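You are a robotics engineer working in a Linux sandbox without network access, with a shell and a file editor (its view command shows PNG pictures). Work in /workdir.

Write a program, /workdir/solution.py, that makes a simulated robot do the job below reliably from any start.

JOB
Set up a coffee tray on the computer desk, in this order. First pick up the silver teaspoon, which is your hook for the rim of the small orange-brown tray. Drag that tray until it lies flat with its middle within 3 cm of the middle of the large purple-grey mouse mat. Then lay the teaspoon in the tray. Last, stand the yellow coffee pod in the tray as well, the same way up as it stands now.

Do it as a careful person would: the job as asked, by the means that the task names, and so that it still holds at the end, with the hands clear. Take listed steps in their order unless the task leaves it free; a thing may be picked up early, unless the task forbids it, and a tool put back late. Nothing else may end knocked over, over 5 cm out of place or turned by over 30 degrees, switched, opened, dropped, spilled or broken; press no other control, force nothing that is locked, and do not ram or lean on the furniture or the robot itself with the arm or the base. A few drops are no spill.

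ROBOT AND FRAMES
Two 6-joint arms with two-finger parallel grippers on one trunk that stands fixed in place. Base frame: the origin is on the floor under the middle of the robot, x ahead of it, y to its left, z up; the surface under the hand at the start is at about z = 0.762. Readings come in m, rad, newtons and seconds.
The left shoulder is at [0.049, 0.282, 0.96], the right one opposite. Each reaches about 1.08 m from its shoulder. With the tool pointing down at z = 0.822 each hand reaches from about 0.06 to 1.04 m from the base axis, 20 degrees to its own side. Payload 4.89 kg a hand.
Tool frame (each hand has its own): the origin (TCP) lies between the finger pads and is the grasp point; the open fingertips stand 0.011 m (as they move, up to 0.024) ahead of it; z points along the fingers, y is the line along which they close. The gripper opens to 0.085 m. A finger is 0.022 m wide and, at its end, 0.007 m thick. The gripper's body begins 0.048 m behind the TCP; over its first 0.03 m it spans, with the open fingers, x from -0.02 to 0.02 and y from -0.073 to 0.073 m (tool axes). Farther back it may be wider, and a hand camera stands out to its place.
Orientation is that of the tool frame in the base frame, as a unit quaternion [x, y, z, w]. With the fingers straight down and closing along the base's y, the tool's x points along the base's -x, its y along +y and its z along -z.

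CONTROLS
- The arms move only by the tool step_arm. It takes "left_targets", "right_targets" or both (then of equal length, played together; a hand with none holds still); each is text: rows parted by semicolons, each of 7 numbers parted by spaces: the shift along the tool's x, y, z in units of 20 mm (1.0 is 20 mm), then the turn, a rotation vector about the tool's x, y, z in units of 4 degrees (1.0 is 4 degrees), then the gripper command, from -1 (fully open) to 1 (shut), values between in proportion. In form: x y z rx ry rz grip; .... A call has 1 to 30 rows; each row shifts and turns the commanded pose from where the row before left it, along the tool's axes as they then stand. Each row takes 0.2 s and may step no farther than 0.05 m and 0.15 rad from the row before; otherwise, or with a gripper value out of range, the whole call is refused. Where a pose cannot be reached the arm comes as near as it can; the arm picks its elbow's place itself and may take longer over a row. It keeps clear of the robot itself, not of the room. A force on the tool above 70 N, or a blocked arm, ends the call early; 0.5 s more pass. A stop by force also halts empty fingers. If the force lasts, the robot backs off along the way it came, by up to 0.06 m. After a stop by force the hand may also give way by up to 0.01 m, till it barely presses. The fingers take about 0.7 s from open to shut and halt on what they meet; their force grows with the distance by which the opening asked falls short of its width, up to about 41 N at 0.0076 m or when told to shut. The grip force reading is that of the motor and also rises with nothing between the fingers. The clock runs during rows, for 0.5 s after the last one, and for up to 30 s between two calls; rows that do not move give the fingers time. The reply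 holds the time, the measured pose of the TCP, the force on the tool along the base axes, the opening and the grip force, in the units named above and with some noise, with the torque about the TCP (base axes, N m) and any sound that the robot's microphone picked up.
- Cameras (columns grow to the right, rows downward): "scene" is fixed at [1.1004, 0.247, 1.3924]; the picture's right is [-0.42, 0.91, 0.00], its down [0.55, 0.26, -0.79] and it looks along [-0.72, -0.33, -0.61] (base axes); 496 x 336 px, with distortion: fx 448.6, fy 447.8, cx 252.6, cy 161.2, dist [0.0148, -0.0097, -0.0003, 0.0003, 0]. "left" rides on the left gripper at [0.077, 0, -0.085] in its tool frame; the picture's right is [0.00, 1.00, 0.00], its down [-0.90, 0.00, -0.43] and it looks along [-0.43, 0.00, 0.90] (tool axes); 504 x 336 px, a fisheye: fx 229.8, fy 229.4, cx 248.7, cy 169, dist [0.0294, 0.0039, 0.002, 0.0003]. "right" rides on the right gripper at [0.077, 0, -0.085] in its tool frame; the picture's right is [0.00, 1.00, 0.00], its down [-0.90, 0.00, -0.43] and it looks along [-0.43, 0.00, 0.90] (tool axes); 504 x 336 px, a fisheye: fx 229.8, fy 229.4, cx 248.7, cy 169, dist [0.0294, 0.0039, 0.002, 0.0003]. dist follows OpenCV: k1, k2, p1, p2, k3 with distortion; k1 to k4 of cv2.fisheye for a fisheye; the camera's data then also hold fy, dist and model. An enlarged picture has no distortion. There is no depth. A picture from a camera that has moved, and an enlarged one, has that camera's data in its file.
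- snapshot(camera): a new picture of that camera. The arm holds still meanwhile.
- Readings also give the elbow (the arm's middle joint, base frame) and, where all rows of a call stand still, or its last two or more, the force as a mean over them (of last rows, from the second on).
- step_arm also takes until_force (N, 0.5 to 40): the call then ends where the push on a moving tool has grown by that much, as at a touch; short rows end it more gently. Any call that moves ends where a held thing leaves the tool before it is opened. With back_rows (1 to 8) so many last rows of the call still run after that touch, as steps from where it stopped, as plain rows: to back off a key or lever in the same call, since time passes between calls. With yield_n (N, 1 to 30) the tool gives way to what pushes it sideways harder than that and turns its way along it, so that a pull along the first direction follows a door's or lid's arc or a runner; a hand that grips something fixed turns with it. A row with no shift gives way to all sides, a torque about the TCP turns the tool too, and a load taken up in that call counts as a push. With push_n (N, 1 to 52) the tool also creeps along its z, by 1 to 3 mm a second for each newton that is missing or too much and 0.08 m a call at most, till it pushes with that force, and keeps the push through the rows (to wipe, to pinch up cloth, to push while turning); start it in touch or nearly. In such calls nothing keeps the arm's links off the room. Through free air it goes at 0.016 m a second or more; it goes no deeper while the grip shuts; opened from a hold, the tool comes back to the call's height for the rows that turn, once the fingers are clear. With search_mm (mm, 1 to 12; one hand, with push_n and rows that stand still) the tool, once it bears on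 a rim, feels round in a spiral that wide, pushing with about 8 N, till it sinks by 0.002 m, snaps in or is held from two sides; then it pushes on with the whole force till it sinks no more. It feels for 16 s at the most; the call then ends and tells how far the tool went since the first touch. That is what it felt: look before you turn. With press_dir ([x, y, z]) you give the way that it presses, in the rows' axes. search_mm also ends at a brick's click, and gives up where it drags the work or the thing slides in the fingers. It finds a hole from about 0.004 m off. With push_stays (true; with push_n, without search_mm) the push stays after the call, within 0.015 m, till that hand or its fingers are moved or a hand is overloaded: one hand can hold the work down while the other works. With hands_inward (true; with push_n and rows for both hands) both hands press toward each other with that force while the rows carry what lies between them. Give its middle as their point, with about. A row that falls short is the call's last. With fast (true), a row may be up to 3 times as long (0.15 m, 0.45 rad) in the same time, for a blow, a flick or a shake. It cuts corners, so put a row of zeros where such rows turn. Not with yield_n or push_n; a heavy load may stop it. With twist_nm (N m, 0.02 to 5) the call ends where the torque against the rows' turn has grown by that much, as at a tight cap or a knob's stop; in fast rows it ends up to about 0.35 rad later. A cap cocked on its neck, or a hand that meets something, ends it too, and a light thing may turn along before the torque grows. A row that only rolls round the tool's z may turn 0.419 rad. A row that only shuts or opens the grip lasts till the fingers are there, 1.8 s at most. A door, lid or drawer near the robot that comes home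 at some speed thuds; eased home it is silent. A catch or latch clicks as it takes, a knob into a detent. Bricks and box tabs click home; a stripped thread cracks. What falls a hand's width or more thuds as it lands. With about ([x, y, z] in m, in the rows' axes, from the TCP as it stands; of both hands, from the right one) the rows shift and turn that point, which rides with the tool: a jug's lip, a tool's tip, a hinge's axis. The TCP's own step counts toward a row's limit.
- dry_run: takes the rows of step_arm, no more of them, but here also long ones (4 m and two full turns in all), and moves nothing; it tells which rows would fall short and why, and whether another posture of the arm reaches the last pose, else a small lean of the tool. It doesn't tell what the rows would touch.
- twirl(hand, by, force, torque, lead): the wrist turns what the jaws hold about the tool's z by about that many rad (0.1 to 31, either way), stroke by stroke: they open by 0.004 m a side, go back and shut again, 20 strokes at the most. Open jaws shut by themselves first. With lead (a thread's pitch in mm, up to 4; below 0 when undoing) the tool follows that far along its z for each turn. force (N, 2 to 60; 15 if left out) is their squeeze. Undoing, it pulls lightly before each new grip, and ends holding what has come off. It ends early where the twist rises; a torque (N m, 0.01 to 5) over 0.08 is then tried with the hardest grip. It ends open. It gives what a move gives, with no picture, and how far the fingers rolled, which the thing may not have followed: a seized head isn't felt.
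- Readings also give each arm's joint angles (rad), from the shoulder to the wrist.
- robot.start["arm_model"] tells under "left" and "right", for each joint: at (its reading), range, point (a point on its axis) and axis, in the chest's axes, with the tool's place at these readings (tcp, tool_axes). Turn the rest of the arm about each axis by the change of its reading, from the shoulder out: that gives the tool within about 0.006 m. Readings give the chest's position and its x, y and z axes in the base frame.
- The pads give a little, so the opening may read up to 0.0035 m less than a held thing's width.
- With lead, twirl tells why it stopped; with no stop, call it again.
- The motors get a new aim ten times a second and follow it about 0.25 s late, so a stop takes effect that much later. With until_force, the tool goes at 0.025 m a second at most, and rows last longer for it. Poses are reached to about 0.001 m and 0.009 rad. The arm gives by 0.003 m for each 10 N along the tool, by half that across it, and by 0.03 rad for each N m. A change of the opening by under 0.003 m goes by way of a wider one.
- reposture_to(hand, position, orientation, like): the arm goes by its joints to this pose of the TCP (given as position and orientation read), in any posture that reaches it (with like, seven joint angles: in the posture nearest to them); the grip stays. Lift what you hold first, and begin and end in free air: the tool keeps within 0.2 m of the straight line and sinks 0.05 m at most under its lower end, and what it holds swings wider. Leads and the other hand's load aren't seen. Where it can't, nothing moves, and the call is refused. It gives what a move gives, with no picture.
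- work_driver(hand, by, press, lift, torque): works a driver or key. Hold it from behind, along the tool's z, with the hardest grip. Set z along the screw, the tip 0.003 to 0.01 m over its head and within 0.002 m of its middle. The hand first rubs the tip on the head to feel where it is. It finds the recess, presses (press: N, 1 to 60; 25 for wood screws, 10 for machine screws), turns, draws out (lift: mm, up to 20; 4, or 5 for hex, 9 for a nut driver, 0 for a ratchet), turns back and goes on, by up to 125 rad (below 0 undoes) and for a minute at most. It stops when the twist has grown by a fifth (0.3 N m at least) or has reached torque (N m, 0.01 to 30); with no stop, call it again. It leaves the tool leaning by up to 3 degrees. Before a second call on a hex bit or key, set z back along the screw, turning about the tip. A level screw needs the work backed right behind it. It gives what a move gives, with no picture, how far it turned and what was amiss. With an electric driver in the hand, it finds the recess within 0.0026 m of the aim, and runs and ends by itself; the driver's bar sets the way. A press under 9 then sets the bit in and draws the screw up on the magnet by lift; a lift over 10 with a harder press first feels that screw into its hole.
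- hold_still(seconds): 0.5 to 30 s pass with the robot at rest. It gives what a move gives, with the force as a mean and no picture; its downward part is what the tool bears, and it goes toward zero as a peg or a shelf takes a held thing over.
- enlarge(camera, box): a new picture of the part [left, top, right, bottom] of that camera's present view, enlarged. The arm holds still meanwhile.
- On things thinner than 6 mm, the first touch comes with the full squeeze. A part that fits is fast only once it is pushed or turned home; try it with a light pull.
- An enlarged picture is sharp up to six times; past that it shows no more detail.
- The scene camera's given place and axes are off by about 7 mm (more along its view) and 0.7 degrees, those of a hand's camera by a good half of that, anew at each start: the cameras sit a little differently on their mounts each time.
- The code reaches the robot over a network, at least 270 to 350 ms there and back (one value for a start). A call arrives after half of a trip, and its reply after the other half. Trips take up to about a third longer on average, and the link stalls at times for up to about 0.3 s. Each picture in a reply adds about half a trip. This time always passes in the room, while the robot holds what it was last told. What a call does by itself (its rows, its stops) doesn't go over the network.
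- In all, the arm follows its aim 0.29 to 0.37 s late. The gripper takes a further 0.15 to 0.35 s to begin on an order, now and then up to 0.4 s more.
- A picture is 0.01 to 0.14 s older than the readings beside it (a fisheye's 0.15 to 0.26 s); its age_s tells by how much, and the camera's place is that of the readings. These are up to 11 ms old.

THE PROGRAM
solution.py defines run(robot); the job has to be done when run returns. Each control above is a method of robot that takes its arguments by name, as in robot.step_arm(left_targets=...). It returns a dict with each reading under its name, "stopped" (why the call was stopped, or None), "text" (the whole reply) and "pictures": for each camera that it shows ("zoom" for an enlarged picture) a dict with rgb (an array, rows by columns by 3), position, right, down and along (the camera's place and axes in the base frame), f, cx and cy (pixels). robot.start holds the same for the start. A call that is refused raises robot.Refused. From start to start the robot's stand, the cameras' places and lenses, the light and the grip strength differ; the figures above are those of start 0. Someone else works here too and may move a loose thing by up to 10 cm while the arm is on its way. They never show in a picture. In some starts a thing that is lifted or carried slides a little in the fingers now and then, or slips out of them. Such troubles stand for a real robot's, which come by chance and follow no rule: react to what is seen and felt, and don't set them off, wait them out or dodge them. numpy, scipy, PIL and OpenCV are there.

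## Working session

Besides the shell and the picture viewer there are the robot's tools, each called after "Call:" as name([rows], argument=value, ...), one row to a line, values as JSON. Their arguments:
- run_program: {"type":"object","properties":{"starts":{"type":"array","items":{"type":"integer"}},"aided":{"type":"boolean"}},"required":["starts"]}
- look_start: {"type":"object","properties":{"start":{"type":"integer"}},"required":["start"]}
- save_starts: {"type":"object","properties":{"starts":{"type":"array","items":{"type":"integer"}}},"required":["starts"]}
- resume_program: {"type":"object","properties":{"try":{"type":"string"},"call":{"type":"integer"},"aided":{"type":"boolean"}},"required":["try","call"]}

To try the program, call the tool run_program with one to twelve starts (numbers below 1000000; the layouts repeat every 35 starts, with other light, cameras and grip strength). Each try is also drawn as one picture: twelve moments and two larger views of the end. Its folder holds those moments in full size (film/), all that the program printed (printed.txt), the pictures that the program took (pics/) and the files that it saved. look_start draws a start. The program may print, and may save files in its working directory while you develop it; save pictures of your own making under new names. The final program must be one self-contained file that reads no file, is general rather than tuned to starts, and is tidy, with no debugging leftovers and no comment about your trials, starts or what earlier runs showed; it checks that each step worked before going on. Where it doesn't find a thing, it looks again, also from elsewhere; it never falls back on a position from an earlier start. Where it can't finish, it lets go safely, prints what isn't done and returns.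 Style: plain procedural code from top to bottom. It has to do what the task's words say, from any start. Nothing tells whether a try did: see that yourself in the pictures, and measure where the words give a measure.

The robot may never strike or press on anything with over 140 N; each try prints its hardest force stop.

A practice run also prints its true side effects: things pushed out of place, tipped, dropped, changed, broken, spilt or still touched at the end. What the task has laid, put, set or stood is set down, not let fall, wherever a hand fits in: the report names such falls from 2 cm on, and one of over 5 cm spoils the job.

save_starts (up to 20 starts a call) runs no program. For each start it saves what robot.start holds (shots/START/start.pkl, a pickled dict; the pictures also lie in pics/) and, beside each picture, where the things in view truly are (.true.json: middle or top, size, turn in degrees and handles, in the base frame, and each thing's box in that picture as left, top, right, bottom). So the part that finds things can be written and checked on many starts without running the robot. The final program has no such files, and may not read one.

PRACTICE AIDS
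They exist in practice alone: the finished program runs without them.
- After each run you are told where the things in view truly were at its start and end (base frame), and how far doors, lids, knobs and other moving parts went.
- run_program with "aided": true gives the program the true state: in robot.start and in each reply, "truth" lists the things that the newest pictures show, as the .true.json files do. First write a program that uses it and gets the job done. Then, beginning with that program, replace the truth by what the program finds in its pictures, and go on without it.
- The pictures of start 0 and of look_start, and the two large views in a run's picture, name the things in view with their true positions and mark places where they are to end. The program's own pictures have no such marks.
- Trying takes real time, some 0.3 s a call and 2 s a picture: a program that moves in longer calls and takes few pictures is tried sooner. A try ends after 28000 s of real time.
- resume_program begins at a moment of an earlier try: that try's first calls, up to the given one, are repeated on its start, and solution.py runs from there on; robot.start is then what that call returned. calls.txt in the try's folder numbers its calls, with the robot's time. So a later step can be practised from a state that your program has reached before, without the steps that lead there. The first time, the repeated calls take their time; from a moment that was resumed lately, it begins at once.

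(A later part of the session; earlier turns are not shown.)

Call:
run_program(starts=[15,9,11,13,14,16,17,18,19,20], aided=true)

```text
start 15: the program ran to its end; ended at 903 s after 384 calls; force stops 0; side effects: none; picture: runs/012_start15/film.png
truly, at the start (base frame, m): teaspoon middle [0.431, -0.064, 0.772], turned -45.0 degrees; pod tray middle [0.633, -0.109, 0.772], turned -135.0 degrees; mouse mat middle [0.593, 0.007, 0.763], turned -134.0 degrees; coffee pod middle [0.633, 0.195, 0.784], turned -135.0 degrees; decimal point key middle [0.748, 0.252, 0.787], slid to -0.0 (shut 0.0, open 0.004); number pad zero key middle [0.766, 0.273, 0.787], slid to -0.0 (shut 0.0, open 0.004); number pad enter key middle [0.75, 0.225, 0.787], slid to -0.0 (shut 0.0, open 0.004); number pad three key middle [0.762, 0.239, 0.787], slid to -0.0 (shut 0.0, open 0.004); number pad two key middle [0.774, 0.254, 0.787], slid to -0.0 (shut 0.0, open 0.004); right arrow key middle [0.788, 0.298, 0.787], slid to -0.0 (shut 0.0, open 0.004); number pad one key middle [0.787, 0.268, 0.787], slid to -0.0 (shut 0.0, open 0.004); number pad six key middle [0.776, 0.227, 0.787], slid to -0.0 (shut 0.0, open 0.004); down arrow key middle [0.801, 0.313, 0.787], slid to -0.0 (shut 0.0, open 0.004); number pad five key middle [0.789, 0.241, 0.787], slid to -0.0 (shut 0.0, open 0.004); number pad four key middle [0.801, 0.256, 0.787], slid to -0.0 (shut 0.0, open 0.004); left arrow key middle [0.813, 0.327, 0.787], slid to -0.0 (shut 0.0, open 0.004)
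truly, at the end (base frame, m): teaspoon middle [0.615, 0.036, 0.776], turned -93.0 degrees; pod tray middle [0.623, 0.016, 0.772], turned -125.0 degrees; mouse mat middle [0.593, 0.007, 0.763], turned -134.0 degrees; coffee pod middle [0.633, 0.195, 0.784], turned -135.0 degrees; corner studio speaker middle [0.467, -0.741, 1.197], turned -177.0 degrees; ballpoint pen middle [0.772, -0.139, 0.838], turned -135.0 degrees; ballpoint pen middle [0.793, -0.118, 0.838], turned -135.0 degrees; desk lamp cord middle [0.437, -0.325, 0.842]; ballpoint pen middle [0.8, -0.147, 0.838], turned -135.0 degrees; ballpoint pen middle [0.779, -0.168, 0.838], turned -135.0 degrees; ballpoint pen middle [0.822, -0.125, 0.838], turned -135.0 degrees; number pad enter key middle [0.75, 0.225, 0.787], slid to -0.0 (shut 0.0, open 0.004); plus key middle [0.778, 0.2, 0.787], slid to -0.0 (shut 0.0, open 0.004); subtract key middle [0.793, 0.188, 0.787], slid to -0.0 (shut 0.0, open 0.004); number pad six key middle [0.776, 0.227, 0.787], slid to -0.0 (shut 0.0, open 0.004); number pad three key middle [0.762, 0.239, 0.787], slid to -0.0 (shut 0.0, open 0.004)
truly, parts that move: decimal point key slides from 0 (shut) to 4 (open) mm: -0 at the start, -0 to -0 on the way, -0 at the end; number pad zero key slides from 0 (shut) to 4 (open) mm: -0 at the start, -0 to -0 on the way, -0 at the end; number pad enter key slides from 0 (shut) to 4 (open) mm: -0 at the start, -0 to -0 on the way, -0 at the end; number pad three key slides from 0 (shut) to 4 (open) mm: -0 at the start, -0 to -0 on the way, -0 at the end; number pad two key slides from 0 (shut) to 4 (open) mm: -0 at the start, -0 to -0 on the way, -0 at the end; right arrow key slides from 0 (shut) to 4 (open) mm: -0 at the start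, -0 to -0 on the way, -0 at the end; number pad one key slides from 0 (shut) to 4 (open) mm: -0 at the start, -0 to -0 on the way, -0 at the end; number pad six key slides from 0 (shut) to 4 (open) mm: -0 at the start, -0 to -0 on the way, -0 at the end
Not done: drag the tray to the middle of the mat; lay the teaspoon in the tray; stand the pod in the tray.

start 9: the program ran to its end; ended at 146 s after 58 calls; force stops 0; side effects: none; picture: runs/012_start9/film.png
truly, at the start (base frame, m): teaspoon middle [0.431, -0.134, 0.772], turned -45.0 degrees; pod tray middle [0.633, -0.18, 0.772], turned -135.0 degrees; mouse mat middle [0.593, -0.064, 0.763], turned -134.0 degrees; coffee pod middle [0.633, 0.124, 0.784], turned -135.0 degrees; desk lamp cord middle [0.437, -0.396, 0.842]; decimal point key middle [0.748, 0.181, 0.787], slid to -0.0 (shut 0.0, open 0.004); number pad enter key middle [0.75, 0.154, 0.787], slid to -0.0 (shut 0.0, open 0.004); number pad zero key middle [0.766, 0.203, 0.787], slid to -0.0 (shut 0.0, open 0.004); number pad three key middle [0.762, 0.169, 0.787], slid to -0.0 (shut 0.0, open 0.004); number pad two key middle [0.774, 0.183, 0.787], slid to -0.0 (shut 0.0, open 0.004); number pad six key middle [0.776, 0.156, 0.787], slid to -0.0 (shut 0.0, open 0.004); right arrow key middle [0.788, 0.228, 0.787], slid to -0.0 (shut 0.0, open 0.004); number pad one key middle [0.787, 0.197, 0.787], slid to -0.0 (shut 0.0, open 0.004); number pad five key middle [0.789, 0.171, 0.787], slid to -0.0 (shut 0.0, open 0.004); plus key middle [0.778, 0.129, 0.787], slid to -0.0 (shut 0.0, open 0.004); down arrow key middle [0.801, 0.242, 0.787], slid to -0.0 (shut 0.0, open 0.004)
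truly, at the end (base frame, m): teaspoon middle [0.579, -0.054, 0.776], turned 28.0 degrees; pod tray middle [0.592, -0.061, 0.772], turned -127.0 degrees; mouse mat middle [0.593, -0.064, 0.763], turned -134.0 degrees; coffee pod middle [0.573, -0.114, 0.788], turned -135.0 degrees; desk lamp cord middle [0.437, -0.396, 0.842]; corner studio speaker middle [0.467, -0.812, 1.197], turned -177.0 degrees; ballpoint pen middle [0.772, -0.21, 0.838], turned -135.0 degrees; ballpoint pen middle [0.793, -0.189, 0.838], turned -135.0 degrees; ballpoint pen middle [0.779, -0.239, 0.838], turned -135.0 degrees; ballpoint pen middle [0.8, -0.218, 0.838], turned -135.0 degrees; desk lamp middle [0.561, -0.39, 0.995], turned -135.0 degrees; ballpoint pen middle [0.822, -0.196, 0.838], turned -135.0 degrees; trinket pot lid middle [0.732, -0.293, 0.84], turned -135.0 degrees; ballpoint pen middle [0.808, -0.246, 0.838], turned -135.0 degrees; computer glass door middle [0.731, -0.393, 1.044], turned to 0.0 degrees (shut 0.0, open 100.0); ballpoint pen middle [0.829, -0.225, 0.838], turned -135.0 degrees
truly, parts that move: decimal point key slides from 0 (shut) to 4 (open) mm: -0 at the start, -0 to -0 on the way, -0 at the end; number pad enter key slides from 0 (shut) to 4 (open) mm: -0 at the start, -0 to -0 on the way, -0 at the end; number pad zero key slides from 0 (shut) to 4 (open) mm: -0 at the start, -0 to -0 on the way, -0 at the end; number pad three key slides from 0 (shut) to 4 (open) mm: -0 at the start, -0 to -0 on the way, -0 at the end; number pad two key slides from 0 (shut) to 4 (open) mm: -0 at the start, -0 to -0 on the way, -0 at the end; number pad six key slides from 0 (shut) to 4 (open) mm: -0 at the start, -0 to -0 on the way, -0 at the end; right arrow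 key slides from 0 (shut) to 4 (open) mm: -0 at the start, -0 to -0 on the way, -0 at the end; number pad one key slides from 0 (shut) to 4 (open) mm: -0 at the start, -0 to -0 on the way, -0 at the end
The coffee tray is set up.

start 11: the program ran to its end; ended at 123 s after 51 calls; force stops 0; side effects: none; picture: runs/012_start11/film.png
truly, at the start (base frame, m): teaspoon middle [0.431, -0.064, 0.772], turned -45.0 degrees; pod tray middle [0.633, -0.109, 0.772], turned -135.0 degrees; mouse mat middle [0.593, 0.007, 0.763], turned -134.0 degrees; coffee pod middle [0.633, 0.195, 0.784], turned -135.0 degrees; desk lamp cord middle [0.437, -0.325, 0.842]; desk lamp middle [0.561, -0.319, 0.995], turned -135.0 degrees; desk lamp button middle [0.552, -0.353, 0.779], slid to -0.0 (shut 0.0, open 0.003); computer glass door middle [0.731, -0.323, 1.044], turned to 0.0 degrees (shut 0.0, open 100.0); number pad enter key middle [0.75, 0.225, 0.787], slid to -0.0 (shut 0.0, open 0.004); decimal point key middle [0.748, 0.252, 0.787], slid to -0.0 (shut 0.0, open 0.004); number pad three key middle [0.762, 0.239, 0.787], slid to -0.0 (shut 0.0, open 0.004); plus key middle [0.778, 0.2, 0.787], slid to -0.0 (shut 0.0, open 0.004); number pad six key middle [0.776, 0.227, 0.787], slid to -0.0 (shut 0.0, open 0.004); number pad zero key middle [0.766, 0.273, 0.787], slid to -0.0 (shut 0.0, open 0.004); number pad two key middle [0.774, 0.254, 0.787], slid to -0.0 (shut 0.0, open 0.004); number pad nine key middle [0.791, 0.214, 0.787], slid to -0.0 (shut 0.0, open 0.004)
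truly, at the end (base frame, m): teaspoon middle [0.575, 0.025, 0.776], turned -135.0 degrees; pod tray middle [0.586, 0.008, 0.772], turned -135.0 degrees; mouse mat middle [0.593, 0.007, 0.763], turned -134.0 degrees; coffee pod middle [0.605, -0.004, 0.788], turned -136.0 degrees; corner studio speaker middle [0.467, -0.741, 1.197], turned -177.0 degrees; ballpoint pen middle [0.772, -0.139, 0.838], turned -135.0 degrees; ballpoint pen middle [0.793, -0.118, 0.838], turned -135.0 degrees; desk lamp cord middle [0.437, -0.325, 0.842]; ballpoint pen middle [0.779, -0.168, 0.838], turned -135.0 degrees; ballpoint pen middle [0.8, -0.147, 0.838], turned -135.0 degrees; ballpoint pen middle [0.822, -0.125, 0.838], turned -135.0 degrees; trinket pot lid middle [0.732, -0.223, 0.84], turned -135.0 degrees; desk lamp middle [0.561, -0.319, 0.995], turned -135.0 degrees; ballpoint pen middle [0.808, -0.176, 0.838], turned -135.0 degrees; computer glass door middle [0.731, -0.323, 1.044], turned to 0.0 degrees (shut 0.0, open 100.0); number pad enter key middle [0.75, 0.225, 0.787], slid to -0.0 (shut 0.0, open 0.004)
truly, parts that move: desk lamp button slides from 0 (shut) to 3 (open) mm: -0 at the start, -0 to -0 on the way, -0 at the end; computer glass door turns from 0 (shut) to 100 (open) degrees: 0 at the start, 0 to 0 on the way, 0 at the end; number pad enter key slides from 0 (shut) to 4 (open) mm: -0 at the start, -0 to -0 on the way, -0 at the end; decimal point key slides from 0 (shut) to 4 (open) mm: -0 at the start, -0 to -0 on the way, -0 at the end; number pad three key slides from 0 (shut) to 4 (open) mm: -0 at the start, -0 to -0 on the way, -0 at the end; plus key slides from 0 (shut) to 4 (open) mm: -0 at the start, -0 to -0 on the way, -0 at the end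; number pad six key slides from 0 (shut) to 4 (open) mm: -0 at the start, -0 to -0 on the way, -0 at the end; number pad zero key slides from 0 (shut) to 4 (open) mm: -0 at the start, -0 to -0 on the way, -0 at the end
The coffee tray is set up.

start 13: the program ran to its end; ended at 138 s after 58 calls; force stops 0; side effects: none; picture: runs/012_start13/film.png
truly, at the start (base frame, m): teaspoon middle [0.431, -0.064, 0.772], turned -45.0 degrees; pod tray middle [0.633, -0.109, 0.772], turned -135.0 degrees; mouse mat middle [0.593, 0.007, 0.763], turned -134.0 degrees; coffee pod middle [0.633, 0.195, 0.784], turned -135.0 degrees; decimal point key middle [0.748, 0.252, 0.787], slid to -0.0 (shut 0.0, open 0.004); number pad enter key middle [0.75, 0.225, 0.787], slid to -0.0 (shut 0.0, open 0.004); number pad three key middle [0.762, 0.239, 0.787], slid to -0.0 (shut 0.0, open 0.004); number pad zero key middle [0.766, 0.273, 0.787], slid to -0.0 (shut 0.0, open 0.004); number pad two key middle [0.774, 0.254, 0.787], slid to -0.0 (shut 0.0, open 0.004); number pad six key middle [0.776, 0.227, 0.787], slid to -0.0 (shut 0.0, open 0.004); number pad one key middle [0.787, 0.268, 0.787], slid to -0.0 (shut 0.0, open 0.004); plus key middle [0.778, 0.2, 0.787], slid to -0.0 (shut 0.0, open 0.004); number pad five key middle [0.789, 0.241, 0.787], slid to -0.0 (shut 0.0, open 0.004); right arrow key middle [0.788, 0.298, 0.787], slid to -0.0 (shut 0.0, open 0.004); number pad nine key middle [0.791, 0.214, 0.787], slid to -0.0 (shut 0.0, open 0.004); number pad four key middle [0.801, 0.256, 0.787], slid to -0.0 (shut 0.0, open 0.004)
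truly, at the end (base frame, m): teaspoon middle [0.582, 0.013, 0.776], turned 32.0 degrees; pod tray middle [0.595, 0.004, 0.772], turned -126.0 degrees; mouse mat middle [0.593, 0.007, 0.763], turned -134.0 degrees; coffee pod middle [0.577, -0.048, 0.788], turned -136.0 degrees; corner studio speaker middle [0.467, -0.741, 1.197], turned -177.0 degrees; ballpoint pen middle [0.772, -0.139, 0.838], turned -135.0 degrees; ballpoint pen middle [0.793, -0.118, 0.838], turned -135.0 degrees; desk lamp cord middle [0.437, -0.325, 0.842]; ballpoint pen middle [0.779, -0.168, 0.838], turned -135.0 degrees; ballpoint pen middle [0.8, -0.147, 0.838], turned -135.0 degrees; ballpoint pen middle [0.822, -0.125, 0.838], turned -135.0 degrees; trinket pot lid middle [0.732, -0.223, 0.84], turned -135.0 degrees; desk lamp middle [0.561, -0.319, 0.995], turned -135.0 degrees; ballpoint pen middle [0.808, -0.176, 0.838], turned -135.0 degrees; number pad enter key middle [0.75, 0.225, 0.787], slid to -0.0 (shut 0.0, open 0.004); computer glass door middle [0.731, -0.323, 1.044], turned to 0.0 degrees (shut 0.0, open 100.0)
truly, parts that move: decimal point key slides from 0 (shut) to 4 (open) mm: -0 at the start, -0 to -0 on the way, -0 at the end; number pad enter key slides from 0 (shut) to 4 (open) mm: -0 at the start, -0 to -0 on the way, -0 at the end; number pad three key slides from 0 (shut) to 4 (open) mm: -0 at the start, -0 to -0 on the way, -0 at the end; number pad zero key slides from 0 (shut) to 4 (open) mm: -0 at the start, -0 to -0 on the way, -0 at the end; number pad two key slides from 0 (shut) to 4 (open) mm: -0 at the start, -0 to -0 on the way, -0 at the end; number pad six key slides from 0 (shut) to 4 (open) mm: -0 at the start, -0 to -0 on the way, -0 at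 the end; number pad one key slides from 0 (shut) to 4 (open) mm: -0 at the start, -0 to -0 on the way, -0 at the end; plus key slides from 0 (shut) to 4 (open) mm: -0 at the start, -0 to -0 on the way, -0 at the end
The coffee tray is set up.

start 14: the program ran to its end; ended at 126 s after 55 calls; force stops 0; side effects: none; picture: runs/012_start14/film.png
truly, at the start (base frame, m): teaspoon middle [0.35, 0.21, 0.772], turned 0.0 degrees; pod tray middle [0.525, 0.32, 0.772], turned -90.0 degrees; mouse mat middle [0.415, 0.374, 0.763], turned -89.0 degrees; coffee pod middle [0.31, 0.535, 0.784], turned -90.0 degrees; desk lamp cord middle [0.539, 0.029, 0.842]; desk lamp middle [0.622, 0.121, 0.995], turned -90.0 degrees; desk lamp button middle [0.64, 0.09, 0.779], slid to -0.0 (shut 0.0, open 0.003); subtract key middle [0.428, 0.643, 0.787], slid to -0.0 (shut 0.0, open 0.004); plus key middle [0.409, 0.642, 0.787], slid to -0.0 (shut 0.0, open 0.004); multiply key middle [0.427, 0.662, 0.787], slid to -0.0 (shut 0.0, open 0.004); number pad nine key middle [0.408, 0.661, 0.787], slid to -0.0 (shut 0.0, open 0.004); number pad enter key middle [0.371, 0.639, 0.787], slid to -0.0 (shut 0.0, open 0.004); number pad six key middle [0.389, 0.659, 0.787], slid to -0.0 (shut 0.0, open 0.004); divide key middle [0.425, 0.681, 0.787], slid to -0.0 (shut 0.0, open 0.004); number pad three key middle [0.37, 0.658, 0.787], slid to -0.0 (shut 0.0, open 0.004); number pad eight key middle [0.406, 0.68, 0.787], slid to -0.0 (shut 0.0, open 0.004)
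truly, at the end (base frame, m): teaspoon middle [0.389, 0.369, 0.776], turned 87.0 degrees; pod tray middle [0.411, 0.369, 0.772], turned -93.0 degrees; mouse mat middle [0.415, 0.375, 0.763], turned -89.0 degrees; coffee pod middle [0.434, 0.342, 0.788], turned -89.0 degrees; ballpoint pen middle [0.644, 0.397, 0.838], turned -90.0 degrees; ballpoint pen middle [0.644, 0.427, 0.838], turned -90.0 degrees; ballpoint pen middle [0.67, 0.382, 0.838], turned -90.0 degrees; ballpoint pen middle [0.67, 0.412, 0.838], turned -90.0 degrees; ballpoint pen middle [0.67, 0.442, 0.838], turned -90.0 degrees; trinket pot lid middle [0.675, 0.31, 0.84], turned -90.0 degrees; number pad enter key middle [0.371, 0.639, 0.787], slid to -0.0 (shut 0.0, open 0.004); plus key middle [0.409, 0.642, 0.787], slid to -0.0 (shut 0.0, open 0.004); ballpoint pen middle [0.696, 0.397, 0.838], turned -90.0 degrees; subtract key middle [0.428, 0.643, 0.787], slid to -0.0 (shut 0.0, open 0.004); computer glass door middle [0.745, 0.238, 1.044], turned to 0.0 degrees (shut 0.0, open 100.0); ballpoint pen middle [0.696, 0.427, 0.838], turned -90.0 degrees
truly, parts that move: desk lamp button slides from 0 (shut) to 3 (open) mm: -0 at the start, -0 to -0 on the way, -0 at the end; subtract key slides from 0 (shut) to 4 (open) mm: -0 at the start, -0 to -0 on the way, -0 at the end; plus key slides from 0 (shut) to 4 (open) mm: -0 at the start, -0 to -0 on the way, -0 at the end; multiply key slides from 0 (shut) to 4 (open) mm: -0 at the start, -0 to -0 on the way, -0 at the end; number pad nine key slides from 0 (shut) to 4 (open) mm: -0 at the start, -0 to -0 on the way, -0 at the end; number pad enter key slides from 0 (shut) to 4 (open) mm: -0 at the start, -0 to -0 on the way, -0 at the end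; number pad six key slides from 0 (shut) to 4 (open) mm: -0 at the start, -0 to -0 on the way, -0 at the end; divide key slides from 0 (shut) to 4 (open) mm: -0 at the start, -0 to -0 on the way, -0 at the end
The coffee tray is set up.

start 16: the program ran to its end; ended at 263 s after 104 calls; force stops 0; side effects: none; picture: runs/012_start16/film.png
truly, at the start (base frame, m): teaspoon middle [0.35, 0.21, 0.772], turned 0.0 degrees; pod tray middle [0.525, 0.32, 0.772], turned -90.0 degrees; mouse mat middle [0.415, 0.374, 0.763], turned -89.0 degrees; coffee pod middle [0.31, 0.535, 0.784], turned -90.0 degrees; desk lamp cord middle [0.539, 0.029, 0.842]; desk lamp middle [0.623, 0.121, 0.995], turned -90.0 degrees; number pad enter key middle [0.371, 0.639, 0.787], slid to -0.0 (shut 0.0, open 0.004); plus key middle [0.409, 0.642, 0.787], slid to -0.0 (shut 0.0, open 0.004); subtract key middle [0.428, 0.643, 0.787], slid to -0.0 (shut 0.0, open 0.004); decimal point key middle [0.351, 0.657, 0.787], slid to -0.0 (shut 0.0, open 0.004); number pad three key middle [0.37, 0.658, 0.787], slid to -0.0 (shut 0.0, open 0.004); desk lamp button middle [0.64, 0.09, 0.779], slid to -0.0 (shut 0.0, open 0.003); number pad six key middle [0.389, 0.659, 0.787], slid to -0.0 (shut 0.0, open 0.004); number pad nine key middle [0.408, 0.661, 0.787], slid to -0.0 (shut 0.0, open 0.004); multiply key middle [0.427, 0.662, 0.787], slid to -0.0 (shut 0.0, open 0.004); number pad two key middle [0.368, 0.677, 0.787], slid to -0.0 (shut 0.0, open 0.004)
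truly, at the end (base frame, m): teaspoon middle [0.38, 0.39, 0.776], turned 76.0 degrees; pod tray middle [0.401, 0.365, 0.772], turned -81.0 degrees; mouse mat middle [0.415, 0.374, 0.763], turned -89.0 degrees; coffee pod middle [0.423, 0.317, 0.788], turned -89.0 degrees; ballpoint pen middle [0.644, 0.397, 0.838], turned -90.0 degrees; ballpoint pen middle [0.644, 0.427, 0.838], turned -90.0 degrees; ballpoint pen middle [0.67, 0.381, 0.838], turned -90.0 degrees; ballpoint pen middle [0.67, 0.412, 0.838], turned -90.0 degrees; ballpoint pen middle [0.67, 0.442, 0.838], turned -90.0 degrees; trinket pot lid middle [0.675, 0.31, 0.84], turned -90.0 degrees; number pad enter key middle [0.371, 0.639, 0.787], slid to -0.0 (shut 0.0, open 0.004); ballpoint pen middle [0.696, 0.397, 0.838], turned -90.0 degrees; plus key middle [0.409, 0.642, 0.787], slid to -0.0 (shut 0.0, open 0.004); computer glass door middle [0.745, 0.238, 1.044], turned to 0.0 degrees (shut 0.0, open 100.0); ballpoint pen middle [0.696, 0.427, 0.838], turned -90.0 degrees; pen cup middle [0.67, 0.412, 0.812], turned -90.0 degrees
truly, parts that move: number pad enter key slides from 0 (shut) to 4 (open) mm: -0 at the start, -0 to -0 on the way, -0 at the end; plus key slides from 0 (shut) to 4 (open) mm: -0 at the start, -0 to -0 on the way, -0 at the end; subtract key slides from 0 (shut) to 4 (open) mm: -0 at the start, -0 to -0 on the way, -0 at the end; decimal point key slides from 0 (shut) to 4 (open) mm: -0 at the start, -0 to -0 on the way, -0 at the end; number pad three key slides from 0 (shut) to 4 (open) mm: -0 at the start, -0 to -0 on the way, -0 at the end; desk lamp button slides from 0 (shut) to 3 (open) mm: -0 at the start, -0 to -0 on the way, -0 at the end; number pad six key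 slides from 0 (shut) to 4 (open) mm: -0 at the start, -0 to -0 on the way, -0 at the end; number pad nine key slides from 0 (shut) to 4 (open) mm: -0 at the start, -0 to -0 on the way, -0 at the end
The coffee tray is set up.

start 17: the program ran to its end; ended at 122 s after 51 calls; force stops 0; side effects: none; picture: runs/012_start17/film.png
truly, at the start (base frame, m): teaspoon middle [0.431, -0.064, 0.772], turned -45.0 degrees; pod tray middle [0.633, -0.11, 0.772], turned -135.0 degrees; mouse mat middle [0.593, 0.007, 0.763], turned -134.0 degrees; coffee pod middle [0.633, 0.194, 0.784], turned -135.0 degrees; decimal point key middle [0.748, 0.252, 0.787], slid to -0.0 (shut 0.0, open 0.004); number pad enter key middle [0.75, 0.225, 0.787], slid to -0.0 (shut 0.0, open 0.004); desk lamp cord middle [0.437, -0.325, 0.842]; number pad three key middle [0.762, 0.239, 0.787], slid to -0.0 (shut 0.0, open 0.004); number pad zero key middle [0.766, 0.273, 0.787], slid to -0.0 (shut 0.0, open 0.004); number pad two key middle [0.774, 0.254, 0.787], slid to -0.0 (shut 0.0, open 0.004); number pad six key middle [0.776, 0.227, 0.787], slid to -0.0 (shut 0.0, open 0.004); plus key middle [0.778, 0.2, 0.787], slid to -0.0 (shut 0.0, open 0.004); number pad five key middle [0.789, 0.241, 0.787], slid to -0.0 (shut 0.0, open 0.004); number pad one key middle [0.787, 0.268, 0.787], slid to -0.0 (shut 0.0, open 0.004); number pad nine key middle [0.791, 0.214, 0.787], slid to -0.0 (shut 0.0, open 0.004); number pad four key middle [0.801, 0.255, 0.787], slid to -0.0 (shut 0.0, open 0.004)
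truly, at the end (base frame, m): teaspoon middle [0.577, 0.017, 0.776], turned 34.0 degrees; pod tray middle [0.587, 0.014, 0.772], turned -123.0 degrees; mouse mat middle [0.593, 0.007, 0.763], turned -134.0 degrees; coffee pod middle [0.576, -0.045, 0.788], turned -136.0 degrees; corner studio speaker middle [0.467, -0.741, 1.197], turned -177.0 degrees; ballpoint pen middle [0.772, -0.139, 0.838], turned -135.0 degrees; ballpoint pen middle [0.793, -0.118, 0.838], turned -135.0 degrees; desk lamp cord middle [0.437, -0.325, 0.842]; ballpoint pen middle [0.779, -0.169, 0.838], turned -135.0 degrees; ballpoint pen middle [0.8, -0.147, 0.838], turned -135.0 degrees; ballpoint pen middle [0.822, -0.126, 0.838], turned -135.0 degrees; trinket pot lid middle [0.732, -0.223, 0.84], turned -135.0 degrees; computer glass door middle [0.731, -0.323, 1.044], turned to 0.0 degrees (shut 0.0, open 100.0); desk lamp middle [0.561, -0.319, 0.995], turned -135.0 degrees; ballpoint pen middle [0.808, -0.176, 0.838], turned -135.0 degrees; ballpoint pen middle [0.829, -0.155, 0.838], turned -135.0 degrees
truly, parts that move: decimal point key slides from 0 (shut) to 4 (open) mm: -0 at the start, -0 to -0 on the way, -0 at the end; number pad enter key slides from 0 (shut) to 4 (open) mm: -0 at the start, -0 to -0 on the way, -0 at the end; number pad three key slides from 0 (shut) to 4 (open) mm: -0 at the start, -0 to -0 on the way, -0 at the end; number pad zero key slides from 0 (shut) to 4 (open) mm: -0 at the start, -0 to -0 on the way, -0 at the end; number pad two key slides from 0 (shut) to 4 (open) mm: -0 at the start, -0 to -0 on the way, -0 at the end; number pad six key slides from 0 (shut) to 4 (open) mm: -0 at the start, -0 to -0 on the way, -0 at the end; plus key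 slides from 0 (shut) to 4 (open) mm: -0 at the start, -0 to -0 on the way, -0 at the end; number pad five key slides from 0 (shut) to 4 (open) mm: -0 at the start, -0 to -0 on the way, -0 at the end
The coffee tray is set up.

start 18: the program ran to its end; ended at 150 s after 63 calls; force stops 0; side effects: none; picture: runs/012_start18/film.png
truly, at the start (base frame, m): teaspoon middle [0.35, 0.21, 0.772], turned 0.0 degrees; pod tray middle [0.525, 0.32, 0.772], turned -90.0 degrees; mouse mat middle [0.415, 0.374, 0.763], turned -89.0 degrees; coffee pod middle [0.31, 0.535, 0.784], turned -90.0 degrees; desk lamp cord middle [0.539, 0.029, 0.842]; desk lamp middle [0.623, 0.121, 0.995], turned -90.0 degrees; desk lamp button middle [0.64, 0.09, 0.779], slid to -0.0 (shut 0.0, open 0.003); plus key middle [0.409, 0.642, 0.787], slid to -0.0 (shut 0.0, open 0.004); number pad enter key middle [0.371, 0.639, 0.787], slid to -0.0 (shut 0.0, open 0.004); subtract key middle [0.428, 0.643, 0.787], slid to -0.0 (shut 0.0, open 0.004); number pad six key middle [0.389, 0.659, 0.787], slid to -0.0 (shut 0.0, open 0.004); number pad nine key middle [0.408, 0.661, 0.787], slid to -0.0 (shut 0.0, open 0.004); number pad three key middle [0.37, 0.658, 0.787], slid to -0.0 (shut 0.0, open 0.004); multiply key middle [0.427, 0.662, 0.787], slid to -0.0 (shut 0.0, open 0.004); decimal point key middle [0.351, 0.657, 0.787], slid to -0.0 (shut 0.0, open 0.004); number pad five key middle [0.387, 0.678, 0.787], slid to -0.0 (shut 0.0, open 0.004)
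truly, at the end (base frame, m): teaspoon middle [0.388, 0.395, 0.776], turned 109.0 degrees; pod tray middle [0.41, 0.386, 0.772], turned -94.0 degrees; mouse mat middle [0.415, 0.374, 0.763], turned -89.0 degrees; coffee pod middle [0.434, 0.443, 0.788], turned -88.0 degrees; ballpoint pen middle [0.644, 0.397, 0.838], turned -90.0 degrees; ballpoint pen middle [0.644, 0.427, 0.838], turned -90.0 degrees; ballpoint pen middle [0.67, 0.381, 0.838], turned -90.0 degrees; ballpoint pen middle [0.67, 0.412, 0.838], turned -90.0 degrees; ballpoint pen middle [0.67, 0.442, 0.838], turned -90.0 degrees; trinket pot lid middle [0.675, 0.31, 0.84], turned -90.0 degrees; ballpoint pen middle [0.696, 0.397, 0.838], turned -90.0 degrees; number pad enter key middle [0.371, 0.639, 0.787], slid to -0.0 (shut 0.0, open 0.004); plus key middle [0.409, 0.642, 0.787], slid to -0.0 (shut 0.0, open 0.004); ballpoint pen middle [0.696, 0.427, 0.838], turned -90.0 degrees; pen cup middle [0.67, 0.412, 0.812], turned -90.0 degrees; subtract key middle [0.428, 0.643, 0.787], slid to -0.0 (shut 0.0, open 0.004)
truly, parts that move: desk lamp button slides from 0 (shut) to 3 (open) mm: -0 at the start, -0 to -0 on the way, -0 at the end; plus key slides from 0 (shut) to 4 (open) mm: -0 at the start, -0 to -0 on the way, -0 at the end; number pad enter key slides from 0 (shut) to 4 (open) mm: -0 at the start, -0 to -0 on the way, -0 at the end; subtract key slides from 0 (shut) to 4 (open) mm: -0 at the start, -0 to -0 on the way, -0 at the end; number pad six key slides from 0 (shut) to 4 (open) mm: -0 at the start, -0 to -0 on the way, -0 at the end; number pad nine key slides from 0 (shut) to 4 (open) mm: -0 at the start, -0 to -0 on the way, -0 at the end; number pad three key slides from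 0 (shut) to 4 (open) mm: -0 at the start, -0 to -0 on the way, -0 at the end; multiply key slides from 0 (shut) to 4 (open) mm: -0 at the start, -0 to -0 on the way, -0 at the end
The coffee tray is set up.

start 19: the program ran to its end; ended at 152 s after 63 calls; force stops 0; side effects: none; picture: runs/012_start19/film.png
truly, at the start (base frame, m): teaspoon middle [0.431, -0.064, 0.772], turned -45.0 degrees; pod tray middle [0.633, -0.109, 0.772], turned -135.0 degrees; mouse mat middle [0.593, 0.007, 0.763], turned -134.0 degrees; coffee pod middle [0.633, 0.195, 0.784], turned -135.0 degrees; desk lamp cord middle [0.437, -0.325, 0.842]; decimal point key middle [0.748, 0.252, 0.787], slid to -0.0 (shut 0.0, open 0.004); number pad enter key middle [0.75, 0.225, 0.787], slid to -0.0 (shut 0.0, open 0.004); number pad zero key middle [0.766, 0.273, 0.787], slid to -0.0 (shut 0.0, open 0.004); number pad three key middle [0.762, 0.239, 0.787], slid to -0.0 (shut 0.0, open 0.004); number pad two key middle [0.774, 0.254, 0.787], slid to -0.0 (shut 0.0, open 0.004); computer glass door middle [0.731, -0.323, 1.044], turned to 0.0 degrees (shut 0.0, open 100.0); desk lamp middle [0.561, -0.319, 0.995], turned -135.0 degrees; right arrow key middle [0.788, 0.298, 0.787], slid to -0.0 (shut 0.0, open 0.004); number pad one key middle [0.787, 0.268, 0.787], slid to -0.0 (shut 0.0, open 0.004); number pad six key middle [0.776, 0.227, 0.787], slid to -0.0 (shut 0.0, open 0.004); number pad five key middle [0.789, 0.241, 0.787], slid to -0.0 (shut 0.0, open 0.004)
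truly, at the end (base frame, m): teaspoon middle [0.589, 0.022, 0.776], turned -126.0 degrees; pod tray middle [0.595, 0.003, 0.772], turned -148.0 degrees; mouse mat middle [0.593, 0.007, 0.763], turned -134.0 degrees; coffee pod middle [0.646, 0.02, 0.788], turned -137.0 degrees; corner studio speaker middle [0.467, -0.741, 1.197], turned -177.0 degrees; ballpoint pen middle [0.772, -0.139, 0.838], turned -135.0 degrees; ballpoint pen middle [0.793, -0.118, 0.838], turned -135.0 degrees; desk lamp cord middle [0.437, -0.325, 0.842]; ballpoint pen middle [0.779, -0.168, 0.838], turned -135.0 degrees; ballpoint pen middle [0.8, -0.147, 0.838], turned -135.0 degrees; ballpoint pen middle [0.822, -0.125, 0.838], turned -135.0 degrees; trinket pot lid middle [0.732, -0.223, 0.84], turned -135.0 degrees; desk lamp middle [0.561, -0.319, 0.995], turned -135.0 degrees; number pad enter key middle [0.75, 0.225, 0.787], slid to -0.0 (shut 0.0, open 0.004); ballpoint pen middle [0.808, -0.176, 0.838], turned -135.0 degrees; plus key middle [0.778, 0.2, 0.787], slid to -0.0 (shut 0.0, open 0.004)
truly, parts that move: decimal point key slides from 0 (shut) to 4 (open) mm: -0 at the start, -0 to -0 on the way, -0 at the end; number pad enter key slides from 0 (shut) to 4 (open) mm: -0 at the start, -0 to -0 on the way, -0 at the end; number pad zero key slides from 0 (shut) to 4 (open) mm: -0 at the start, -0 to -0 on the way, -0 at the end; number pad three key slides from 0 (shut) to 4 (open) mm: -0 at the start, -0 to -0 on the way, -0 at the end; number pad two key slides from 0 (shut) to 4 (open) mm: -0 at the start, -0 to -0 on the way, -0 at the end; computer glass door turns from 0 (shut) to 100 (open) degrees: 0 at the start, 0 to 0 on the way, 0 at the end; right arrow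 key slides from 0 (shut) to 4 (open) mm: -0 at the start, -0 to -0 on the way, -0 at the end; number pad one key slides from 0 (shut) to 4 (open) mm: -0 at the start, -0 to -0 on the way, -0 at the end
The coffee tray is set up.

start 20: the program ran to its end; ended at 212 s after 109 calls; force stops 0; side effects: none; picture: runs/012_start20/film.png
truly, at the start (base frame, m): teaspoon middle [0.35, 0.21, 0.772], turned 0.0 degrees; pod tray middle [0.525, 0.32, 0.772], turned -90.0 degrees; mouse mat middle [0.415, 0.374, 0.763], turned -89.0 degrees; coffee pod middle [0.31, 0.535, 0.784], turned -90.0 degrees; desk lamp cord middle [0.539, 0.029, 0.842]; desk lamp middle [0.622, 0.121, 0.995], turned -90.0 degrees; number pad enter key middle [0.371, 0.639, 0.787], slid to -0.0 (shut 0.0, open 0.004); plus key middle [0.409, 0.642, 0.787], slid to -0.0 (shut 0.0, open 0.004); subtract key middle [0.428, 0.643, 0.787], slid to -0.0 (shut 0.0, open 0.004); desk lamp button middle [0.64, 0.09, 0.779], slid to -0.0 (shut 0.0, open 0.003); ballpoint pen middle [0.644, 0.427, 0.838], turned -90.0 degrees; ballpoint pen middle [0.644, 0.397, 0.838], turned -90.0 degrees; number pad six key middle [0.389, 0.659, 0.787], slid to -0.0 (shut 0.0, open 0.004); number pad three key middle [0.37, 0.658, 0.787], slid to -0.0 (shut 0.0, open 0.004); number pad nine key middle [0.408, 0.661, 0.787], slid to -0.0 (shut 0.0, open 0.004); decimal point key middle [0.351, 0.657, 0.787], slid to -0.0 (shut 0.0, open 0.004)
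truly, at the end (base frame, m): teaspoon middle [0.399, 0.373, 0.776], turned -84.0 degrees; pod tray middle [0.412, 0.371, 0.772], turned -107.0 degrees; mouse mat middle [0.415, 0.375, 0.763], turned -89.0 degrees; coffee pod middle [0.446, 0.414, 0.788], turned -89.0 degrees; ballpoint pen middle [0.644, 0.397, 0.838], turned -90.0 degrees; ballpoint pen middle [0.644, 0.427, 0.838], turned -90.0 degrees; ballpoint pen middle [0.67, 0.382, 0.838], turned -90.0 degrees; ballpoint pen middle [0.67, 0.412, 0.838], turned -90.0 degrees; ballpoint pen middle [0.67, 0.442, 0.838], turned -90.0 degrees; trinket pot lid middle [0.675, 0.31, 0.84], turned -90.0 degrees; number pad enter key middle [0.371, 0.639, 0.787], slid to -0.0 (shut 0.0, open 0.004); ballpoint pen middle [0.696, 0.397, 0.838], turned -90.0 degrees; plus key middle [0.409, 0.642, 0.787], slid to -0.0 (shut 0.0, open 0.004); computer glass door middle [0.745, 0.238, 1.044], turned to 0.0 degrees (shut 0.0, open 100.0); ballpoint pen middle [0.696, 0.427, 0.838], turned -90.0 degrees; pen cup middle [0.67, 0.412, 0.812], turned -90.0 degrees
truly, parts that move: number pad enter key slides from 0 (shut) to 4 (open) mm: -0 at the start, -0 to -0 on the way, -0 at the end; plus key slides from 0 (shut) to 4 (open) mm: -0 at the start, -0 to -0 on the way, -0 at the end; subtract key slides from 0 (shut) to 4 (open) mm: -0 at the start, -0 to -0 on the way, -0 at the end; desk lamp button slides from 0 (shut) to 3 (open) mm: -0 at the start, -0 to -0 on the way, -0 at the end; number pad six key slides from 0 (shut) to 4 (open) mm: -0 at the start, -0 to -0 on the way, -0 at the end; number pad three key slides from 0 (shut) to 4 (open) mm: -0 at the start, -0 to -0 on the way, -0 at the end; number pad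 nine key slides from 0 (shut) to 4 (open) mm: -0 at the start, -0 to -0 on the way, -0 at the end; decimal point key slides from 0 (shut) to 4 (open) mm: -0 at the start, -0 to -0 on the way, -0 at the end
The coffee tray is set up.
```

```bash
cd /workdir && python dev/summ.py 012; sed -n 1,110p runs/012_start15/log.txt | cut -c1-170
```

```text
012_start9 S no-spoon(d02 0.04) grip P flip@pull_tray P S pod S 
      off 3mm turn 7 spoon tilt 13 pod z 0.788 tilt 0 | mat 1@d00/2.05 tray 6@d08/0.78 spoon 9@d00/0.29 pod 4@d00/0.41
012_start11 S grip P P S pod S 
      off 7mm turn -1 spoon tilt 5 pod z 0.788 tilt 0 | mat 4@d07/2.04 tray 5@d00/1.04 spoon 8@d00/0.32 pod 3@d09/0.56
012_start13 S no-spoon(d02 0.05) grip P flip@pull_tray P S pod S 
      off 4mm turn 8 spoon tilt 13 pod z 0.788 tilt 0 | mat 3@d00/2.01 tray 4@d00/1.00 spoon 9@d00/0.30 pod 8@d12/0.46
012_start14 S grip P P S pod S 
      off 6mm turn -4 spoon tilt 5 pod z 0.788 tilt 0 | mat 5@d07/2.00 tray 7@d00/0.98 spoon 5@d00/0.32 pod 9@d09/0.47
012_start15 S grip P flip@pull_tray P S grip P SLIP@pull_tray S grip P flip@pull_tray P no-tray(d18 0.42) SLIP@let_go S grip P P P flip@pull_tray P P S grip SLIP@drag_tray S grip P P no-tray(d40 0.49) P flip@pull_tray P S grip P P P SLIP@drag_tray S no-spoon(d64 0.21) S no-spoon(d66 0.18) S no-spoon(d68 0.19) S no-spoon(d70 0.21) S no-spoon(d72 0.18) S grip P P P P P P P P no-tray(d92 0.49) S grip SLIP@drag_tray S grip P P flip@pull_tray SLIP@drag_tray S 
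      off 31mm turn 9 spoon tilt 13 pod z 0.784 tilt 0 | mat 47@d46/0.88 tray 75@d78/0.52 spoon 226@d69/0.21 pod 22@d46/0.44
012_start16 S flipgrip P P P P P P P P S pod S 
      off 17mm turn 8 spoon tilt 5 pod z 0.788 tilt 0 | mat 6@d00/1.98 tray 6@d23/1.04 spoon 8@d00/0.34 pod 8@d00/0.28
012_start17 S flipgrip P P S pod S 
      off 9mm turn 11 spoon tilt 18 pod z 0.788 tilt 0 | mat 4@d00/1.91 tray 7@d05/0.78 spoon 10@d00/0.36 pod 9@d07/0.46
012_start18 S grip P flip@pull_tray P P S pod S 
      off 13mm turn -5 spoon tilt 13 pod z 0.788 tilt 0 | mat 7@d00/1.91 tray 12@d08/0.66 spoon 14@d00/0.29 pod 9@d14/0.56
012_start19 S grip SLIP@drag_tray S flipgrip P P S pod S 
      off 4mm turn -14 spoon tilt 18 pod z 0.788 tilt 0 | mat 7@d00/2.11 tray 8@d08/1.09 spoon 7@d03/0.32 pod 8@d14/0.55
012_start20 S no-spoon(d02 0.01) grip SLIP@drag_tray S grip P flip@pull_tray P P P S pod S 
      off 4mm turn -18 spoon tilt 0 pod z 0.788 tilt 0 | mat 7@d17/1.86 tray 8@d06/0.95 spoon 7@d17/0.28 pod 7@d17/0.57
      TRUE spoon [0.431, -0.064, 0.772] -45.0 0 
      TRUE tray [0.633, -0.109, 0.772] -135.0 0 
      TRUE mat [0.593, 0.007, 0.763] -134.0 0 
      TRUE pod [0.633, 0.195, 0.784] -135.0 0 
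park_right_hand 3s [0.65  0.307 1.004] h180 t-0 F [0.1, 0.0, 1.0] w0.0856 0.0 
survey 7s [ 0.584 -0.009  1.06 ] h141 t0 F [0.3, 0.2, 0.4] w0.0856 0.1 
   d00 mat OK [0.634 0.001] -44 s 0.88 err [41. -6.] 0 shift 0.009
   d00 tray OK [ 0.633 -0.113] 45 s 1.55 err [-0. -4.] 0.1
   d00 spoon OK [ 0.437 -0.076] -50 s 0.29 err [  6. -12.] -4.7
   d00 pod OK [0.63  0.185] 0 s 0.75 err [ -3. -10.] -0.0
take_spoon 18s [ 0.428 -0.068  0.86 ] h310 t-0 F [0.3, 0.4, 0.0] w0.0346 0.1 
   d01 spoon OK [ 0.429 -0.057] -44 s 0.44 err [-2.  7.] 1.0
take_spoon 20s [ 0.423 -0.048  0.86 ] h313 t0 F [-0.3, -0.8, 0.0] w0.0346 0.1 
   d02 spoon OK [ 0.428 -0.056] -44 s 0.48 err [-3.  8.] 0.8
take_spoon 25s [ 0.423 -0.048  0.807] h313 t0 F [-0.1, -0.5, 0.2] w0.0346 0.0 
   d03 spoon OK [ 0.429 -0.057] -45 s 0.45 err [-2.  7.] 0.4
take_spoon 29s [ 0.421 -0.045  0.788] h314 t-0 F [0.9, -0.2, 0.2] w0.0346 0.0 ["stopped in row 14 (left hand): the force on the tool changed by as much as was asked; the 
take_spoon 30s [ 0.421 -0.044  0.791] h314 t-0 F [-0.4, -0.3, -0.3] w0.0346 0.0 
take_spoon 32s [ 0.421 -0.044  0.791] h314 t-0 F [0.5, -0.5, -1.5] w0.0075 36.5 
take_spoon 33s [ 0.422 -0.044  0.821] h314 t-0 F [0.1, -0.5, -0.7] w0.0075 37.3 
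drag_tray 39s [ 0.653 -0.016  0.828] h144 t-0 F [0.1, -0.1, -0.2] w0.0075 36.1 
   PULL [135. 135.  34.] sag 1.7 lever 0.081
drag_tray 41s [ 0.649 -0.129  0.86 ] h135 t34 F [-0.4, -0.2, 0.3] w0.0075 37.3 
      TRUE spoon [0.644, -0.123, 0.833] 131.0 40 in hand c [21.  0. 18.] handle [ 2. -0. 18.]
   d04 tray OK [ 0.637 -0.116] 45 s 0.93 err [ 4. -7.] 0.2
pull_tray 47s [ 0.649 -0.129  0.83 ] h135 t34 F [0.8, -0.5, 0.9] w0.0029 31.5 ["stopped in row 23 (left hand): the force on the tool changed by as much as was asked; the 
pull_tray 53s [ 0.573 -0.053  0.835] h135 t34 F [1.9, -1.5, 2.3] w0.0029 31.3 
pull_tray 54s [ 0.578 -0.059  0.858] h135 t34 F [-0.4, 0.6, -0.8] w0.0029 31.2 
drag_tray 56s [ 0.657 -0.014  0.827] h144 t0 F [-0.7, 0.3, -1.0] w0.0029 31.2 
      TRUE spoon [0.642, 0.0, 0.813] 134.0 87 in hand c [21.  3. 14.] handle [ 1. -0. 16.]
      TRUE tray [0.571, -0.043, 0.772] -131.0 0 
   d05 tray OK [ 0.576 -0.048] 49 s 1.41 err [ 5. -6.] -0.2
   PULL [49. 49. 34.] sag 2.3 lever 0.087
drag_tray 61s [ 0.578 -0.043  0.864] h49 t34 F [-0.5, 0.7, 0.7] w0.0029 31.2 
      TRUE spoon [0.586, -0.039, 0.84] 38.0 93 in hand c [21.  3. 15.] handle [ 0.  0. 16.]
   d06 tray OK [ 0.564 -0.048] 49 s 0.90 err [-7. -6.] -0.1
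pull_tray 68s [ 0.579 -0.045  0.829] h49 t33 F [-0.2, 0.3, -0.3] w0.0029 31.3 ["stopped in row 24 (left hand): the force on the tool changed by as much as was asked; the 
pull_tray 73s [0.645 0.031 0.831] h49 t34 F [-0.3, -0.5, 0.2] w0.0029 31.2 
pull_tray 75s [0.639 0.025 0.856] h48 t34 F [-0.3, -0.1, -0.7] w0.0029 31.3 
drag_tray 78s [ 0.655 -0.013  0.823] h144 t0 F [-0.2, -0.3, -0.6] w0.0029 31.1 
      TRUE spoon [0.64, 0.001, 0.81] 134.0 87 in hand c [21.  2. 13.] handle [ 2.  0. 13.]
      TRUE tray [0.625, 0.013, 0.772] -126.0 0 
   d07 tray OK [0.628 0.008] 54 s 1.40 err [ 3. -4.] -0.0
lay_spoon 83s [0.622 0.035 0.823] h234 t-0 F [-0.3, -0.2, 0.0] w0.0029 30.7 
lay_spoon 86s [0.624 0.036 0.795] h234 t-0 F [0.8, -0.7, -0.3] w0.0029 30.9 
lay_spoon 87s [0.624 0.036 0.795] h234 t0 F [-0.6, 0.0, 0.6] w0.0223 0.1 
lay_spoon 89s [0.625 0.035 0.86 ] h234 t0 F [-0.1, -0.2, -0.8] w0.0223 0.1 
let_go 90s [0.625 0.035 0.859] h234 t-0 F [-0.1, -0.4, 0.4] w0.0223 0.0 
survey 95s [0.615 0.016 1.06 ] h144 t0 F [-0.2, -1.0, -0.5] w0.0852 0.1 
      TRUE spoon [0.604, 0.027, 0.776] -148.0 18 
   d08 mat OK [0.59  0.043] -44 s 1.04 err [-3. 36.] 0 shift 0.012
   d08 tray OK [0.626 0.008] -126 s 1.57 err [ 1. -5.] -0.2
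   d08 spoon OK [0.605 0.019] -150 s 0.49 err [ 1. -8.] -2.3
   d08 pod OK [0.632 0.183] 0 s 0.78 err [ -1. -12.] -0.0
take_spoon 102s [0.612 0.024 0.86 ] h209 t-0 F [-0.3, 0.0, 0.5] w0.0345 0.0 
   d09 spoon OK [0.609 0.027] -150 s 0.50 err [5. 0.] -1.9
take_spoon 107s [0.62  0.034 0.805] h210 t-0 F [-0.7, -0.7, -0.2] w0.0345 0.1 
   d10 spoon OK [0.608 0.03 ] -146 s 0.43 err [4. 3.] 1.7
take_spoon 110s [0.618 0.033 0.792] h210 t-0 F [-0.5, -0.4, 0.5] w0.0345 0.1 ["stopped in row 11 (left hand): the force on the tool changed by as much as was asked; the c
take_spoon 111s [0.618 0.033 0.794] h210 t-0 F [-1.4, -0.2, -0.6] w0.0345 0.1 
take_spoon 113s [0.618 0.033 0.794] h210 t-0 F [-0.3, -0.6, -1.2] w0.0075 36.1 
take_spoon 114s [0.618 0.034 0.824] h210 t0 F [-1.1, -0.2, -0.2] w0.0075 36.4 
drag_tray 117s [0.61  0.027 0.824] h145 t0 F [-1.1, 0.7, -1.2] w0.0075 36.3 
   PULL [144. 144.  34.] sag 1.7 lever 0.081
drag_tray 119s [ 0.646 -0.005  0.859] h144 t34 F [0.0, 0.4, 0.1] w0.0075 36.0 
      TRUE spoon [0.644, -0.004, 0.835] 146.0 39 in hand c [15. -1. 19.] handle [-4. -0. 19.]
   d11 tray OK [0.632 0.005] -126 s 0.94 err [ 7. -8.] -0.0
pull_tray 126s [ 0.644 -0.008  0.826] h144 t34 F [0.5, -0.2, 1.6] w0.0072 36.6 
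pull_tray 128s [0.622 0.012 0.828] h143 t34 F [-0.4, 1.4, 0.5] w0.0000 26.9 ['stopped in row 9 (left hand): the held thing left the tool; the commanded pose is now the me
let_go 130s [0.623 0.012 0.86 ] h143 t34 F [-0.6, 1.2, 0.0] w0.0000 27.3 
survey 133s [0.565 0.057 1.059] h145 t0 F [0.3, -0.6, -0.6] w0.0851 0.0 
      TRUE spoon [0.643, -0.009, 0.781] 147.0 15 
   d12 mat OK [0.594 0.045] -44 s 0.93 err [ 1. 38.] 0 shift 0.003
   d12 tray OK [0.624 0.009] -126 s 1.47 err [-1. -4.] -0.0
   d12 spoon OK [ 0.641 -0.015] -214 s 0.37 err [-2. -6.] -0.7
   d12 pod OK [0.63  0.189] 0 s 0.78 err [-3. -6.] -0.0
take_spoon 139s [ 0.653 -0.021  0.86 ] h146 t-0 F [0.5, 0.7, -0.7] w0.0341 0.1 
   d13 spoon OK [ 0.642 -0.012] -213 s 0.42 err [-1. -3.] -0.3
take_spoon 144s [ 0.652 -0.017  0.802] h147 t0 F [-0.3, 0.6, 1.2] w0.0341 0.0 
   d14 spoon OK [ 0.643 -0.011] -212 s 0.32 err [ 0. -2.] 1.0
take_spoon 147s [ 0.652 -0.019  0.792] h147 t0 F [-0.7, 0.1, 0.2] w0.0341 0.5 ["stopped in row 10 (left hand): the force on the tool changed by as much as was asked; the 
take_spoon 148s [ 0.652 -0.019  0.794] h147 t0 F [0.4, -0.4, -0.2] w0.0341 0.1 
take_spoon 150s [ 0.652 -0.019  0.794] h147 t0 F [-0.3, -0.5, 0.3] w0.0073 35.9 
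take_spoon 151s [ 0.652 -0.019  0.824] h147 t0 F [-0.1, 0.4, -1.0] w0.0073 36.0 
drag_tray 153s [0.615 0.03  0.826] h145 t-0 F [-0.5, 1.2, 0.0] w0.0073 36.1 
   PULL [144. 144.  34.] sag 1.7 lever 0.081
drag_tray 155s [ 0.643 -0.004  0.859] h144 t34 F [-0.4, -0.2, -1.1] w0.0073 35.5 
      TRUE spoon [0.641, -0.002, 0.841] 140.0 43 in hand c [13.  1. 14.] handle [-7.  0. 11.]
   d15 tray OK [0.635 0.01 ] -126 s 0.73 err [10. -2.] -0.4
pull_tray 161s [ 0.643 -0.004  0.824] h144 t34 F [0.2, 0.8, 0.0] w0.0028 30.6 
pull_tray 166s [0.587 0.035 0.829] h144 t34 F [0.9, -0.3, 4.5] w0.0028 31.4 
pull_tray 168s [0.592 0.032 0.851] h144 t35 F [-0.1, 1.1, -1.3] w0.0028 31.0 
drag_tray 169s [0.615 0.03  0.824] h145 t0 F [0.0, -0.4, 0.2] w0.0028 31.4 
      TRUE spoon [0.607, 0.038, 0.816] 136.0 88 in hand c [12.  2.  8.] handle [-7. -0. 10.]
      TRUE tray [0.599, 0.033, 0.772] -125.0 0 
   d16 tray OK [0.6   0.026] -124 s 0.55 err [ 1. -8.] 0.6
   PULL [146. 146.  40.] sag -3.6 lever 0.065
drag_tray 172s [0.606 0.021 0.849] h146 t39 F [-0.4, -0.1, 0.2] w0.0028 31.3 
      TRUE spoon [0.605, 0.026, 0.836] 134.0 93 in hand c [11.  3.  8.] handle [-7. -0. 10.]
   d17 tray OK [0.612 0.03 ] -125 s 0.81 err [13. -3.] 0.2
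pull_tray 178s [0.608 0.018 0.823] h146 t39 F [0.2, -0.5, 0.6] w0.0028 31.4 ["stopped in row 19 (left hand): the force on the tool changed by as much as was asked; the co
pull_tray 181s [0.568 0.049 0.827] h145 t40 F [0.2, -1.4, 0.7] w0.0028 31.1 
pull_tray 183s [0.574 0.043 0.85 ] h146 t40 F [0.0, -0.2, -1.1] w0.0028 30.5 
drag_tray 185s [0.615 0.031 0.826] h145 t0 F [-0.3, -0.4, 0.2] w0.0028 31.5 
      TRUE spoon [0.607, 0.04, 0.818] 135.0 86 in hand c [12.  3.  7.] handle [-7.  0. 10.]
      TRUE tray [0.571, 0.057, 0.772] -120.0 0 
   d18 tray NONE [0.572 0.069] -119 s 0.42 err [ 1. 12.] 0.8
let_go 187s [0.615 0.032 0.825] h145 t-0 F [-0.1, 0.6, -0.2] w0.0028 31.3 
let_go 190s [0.615 0.031 0.812] h145 t-0 F [-0.6, -0.8, 0.0] w0.0001 29.5 ['stopped in row 11 (left hand): the held thing left the tool; the commanded pose is now the mea
let_go 191s [0.615 0.031 0.811] h145 t-0 F [-0.1, 0.4, -0.2] w0.0146 0.1 
```

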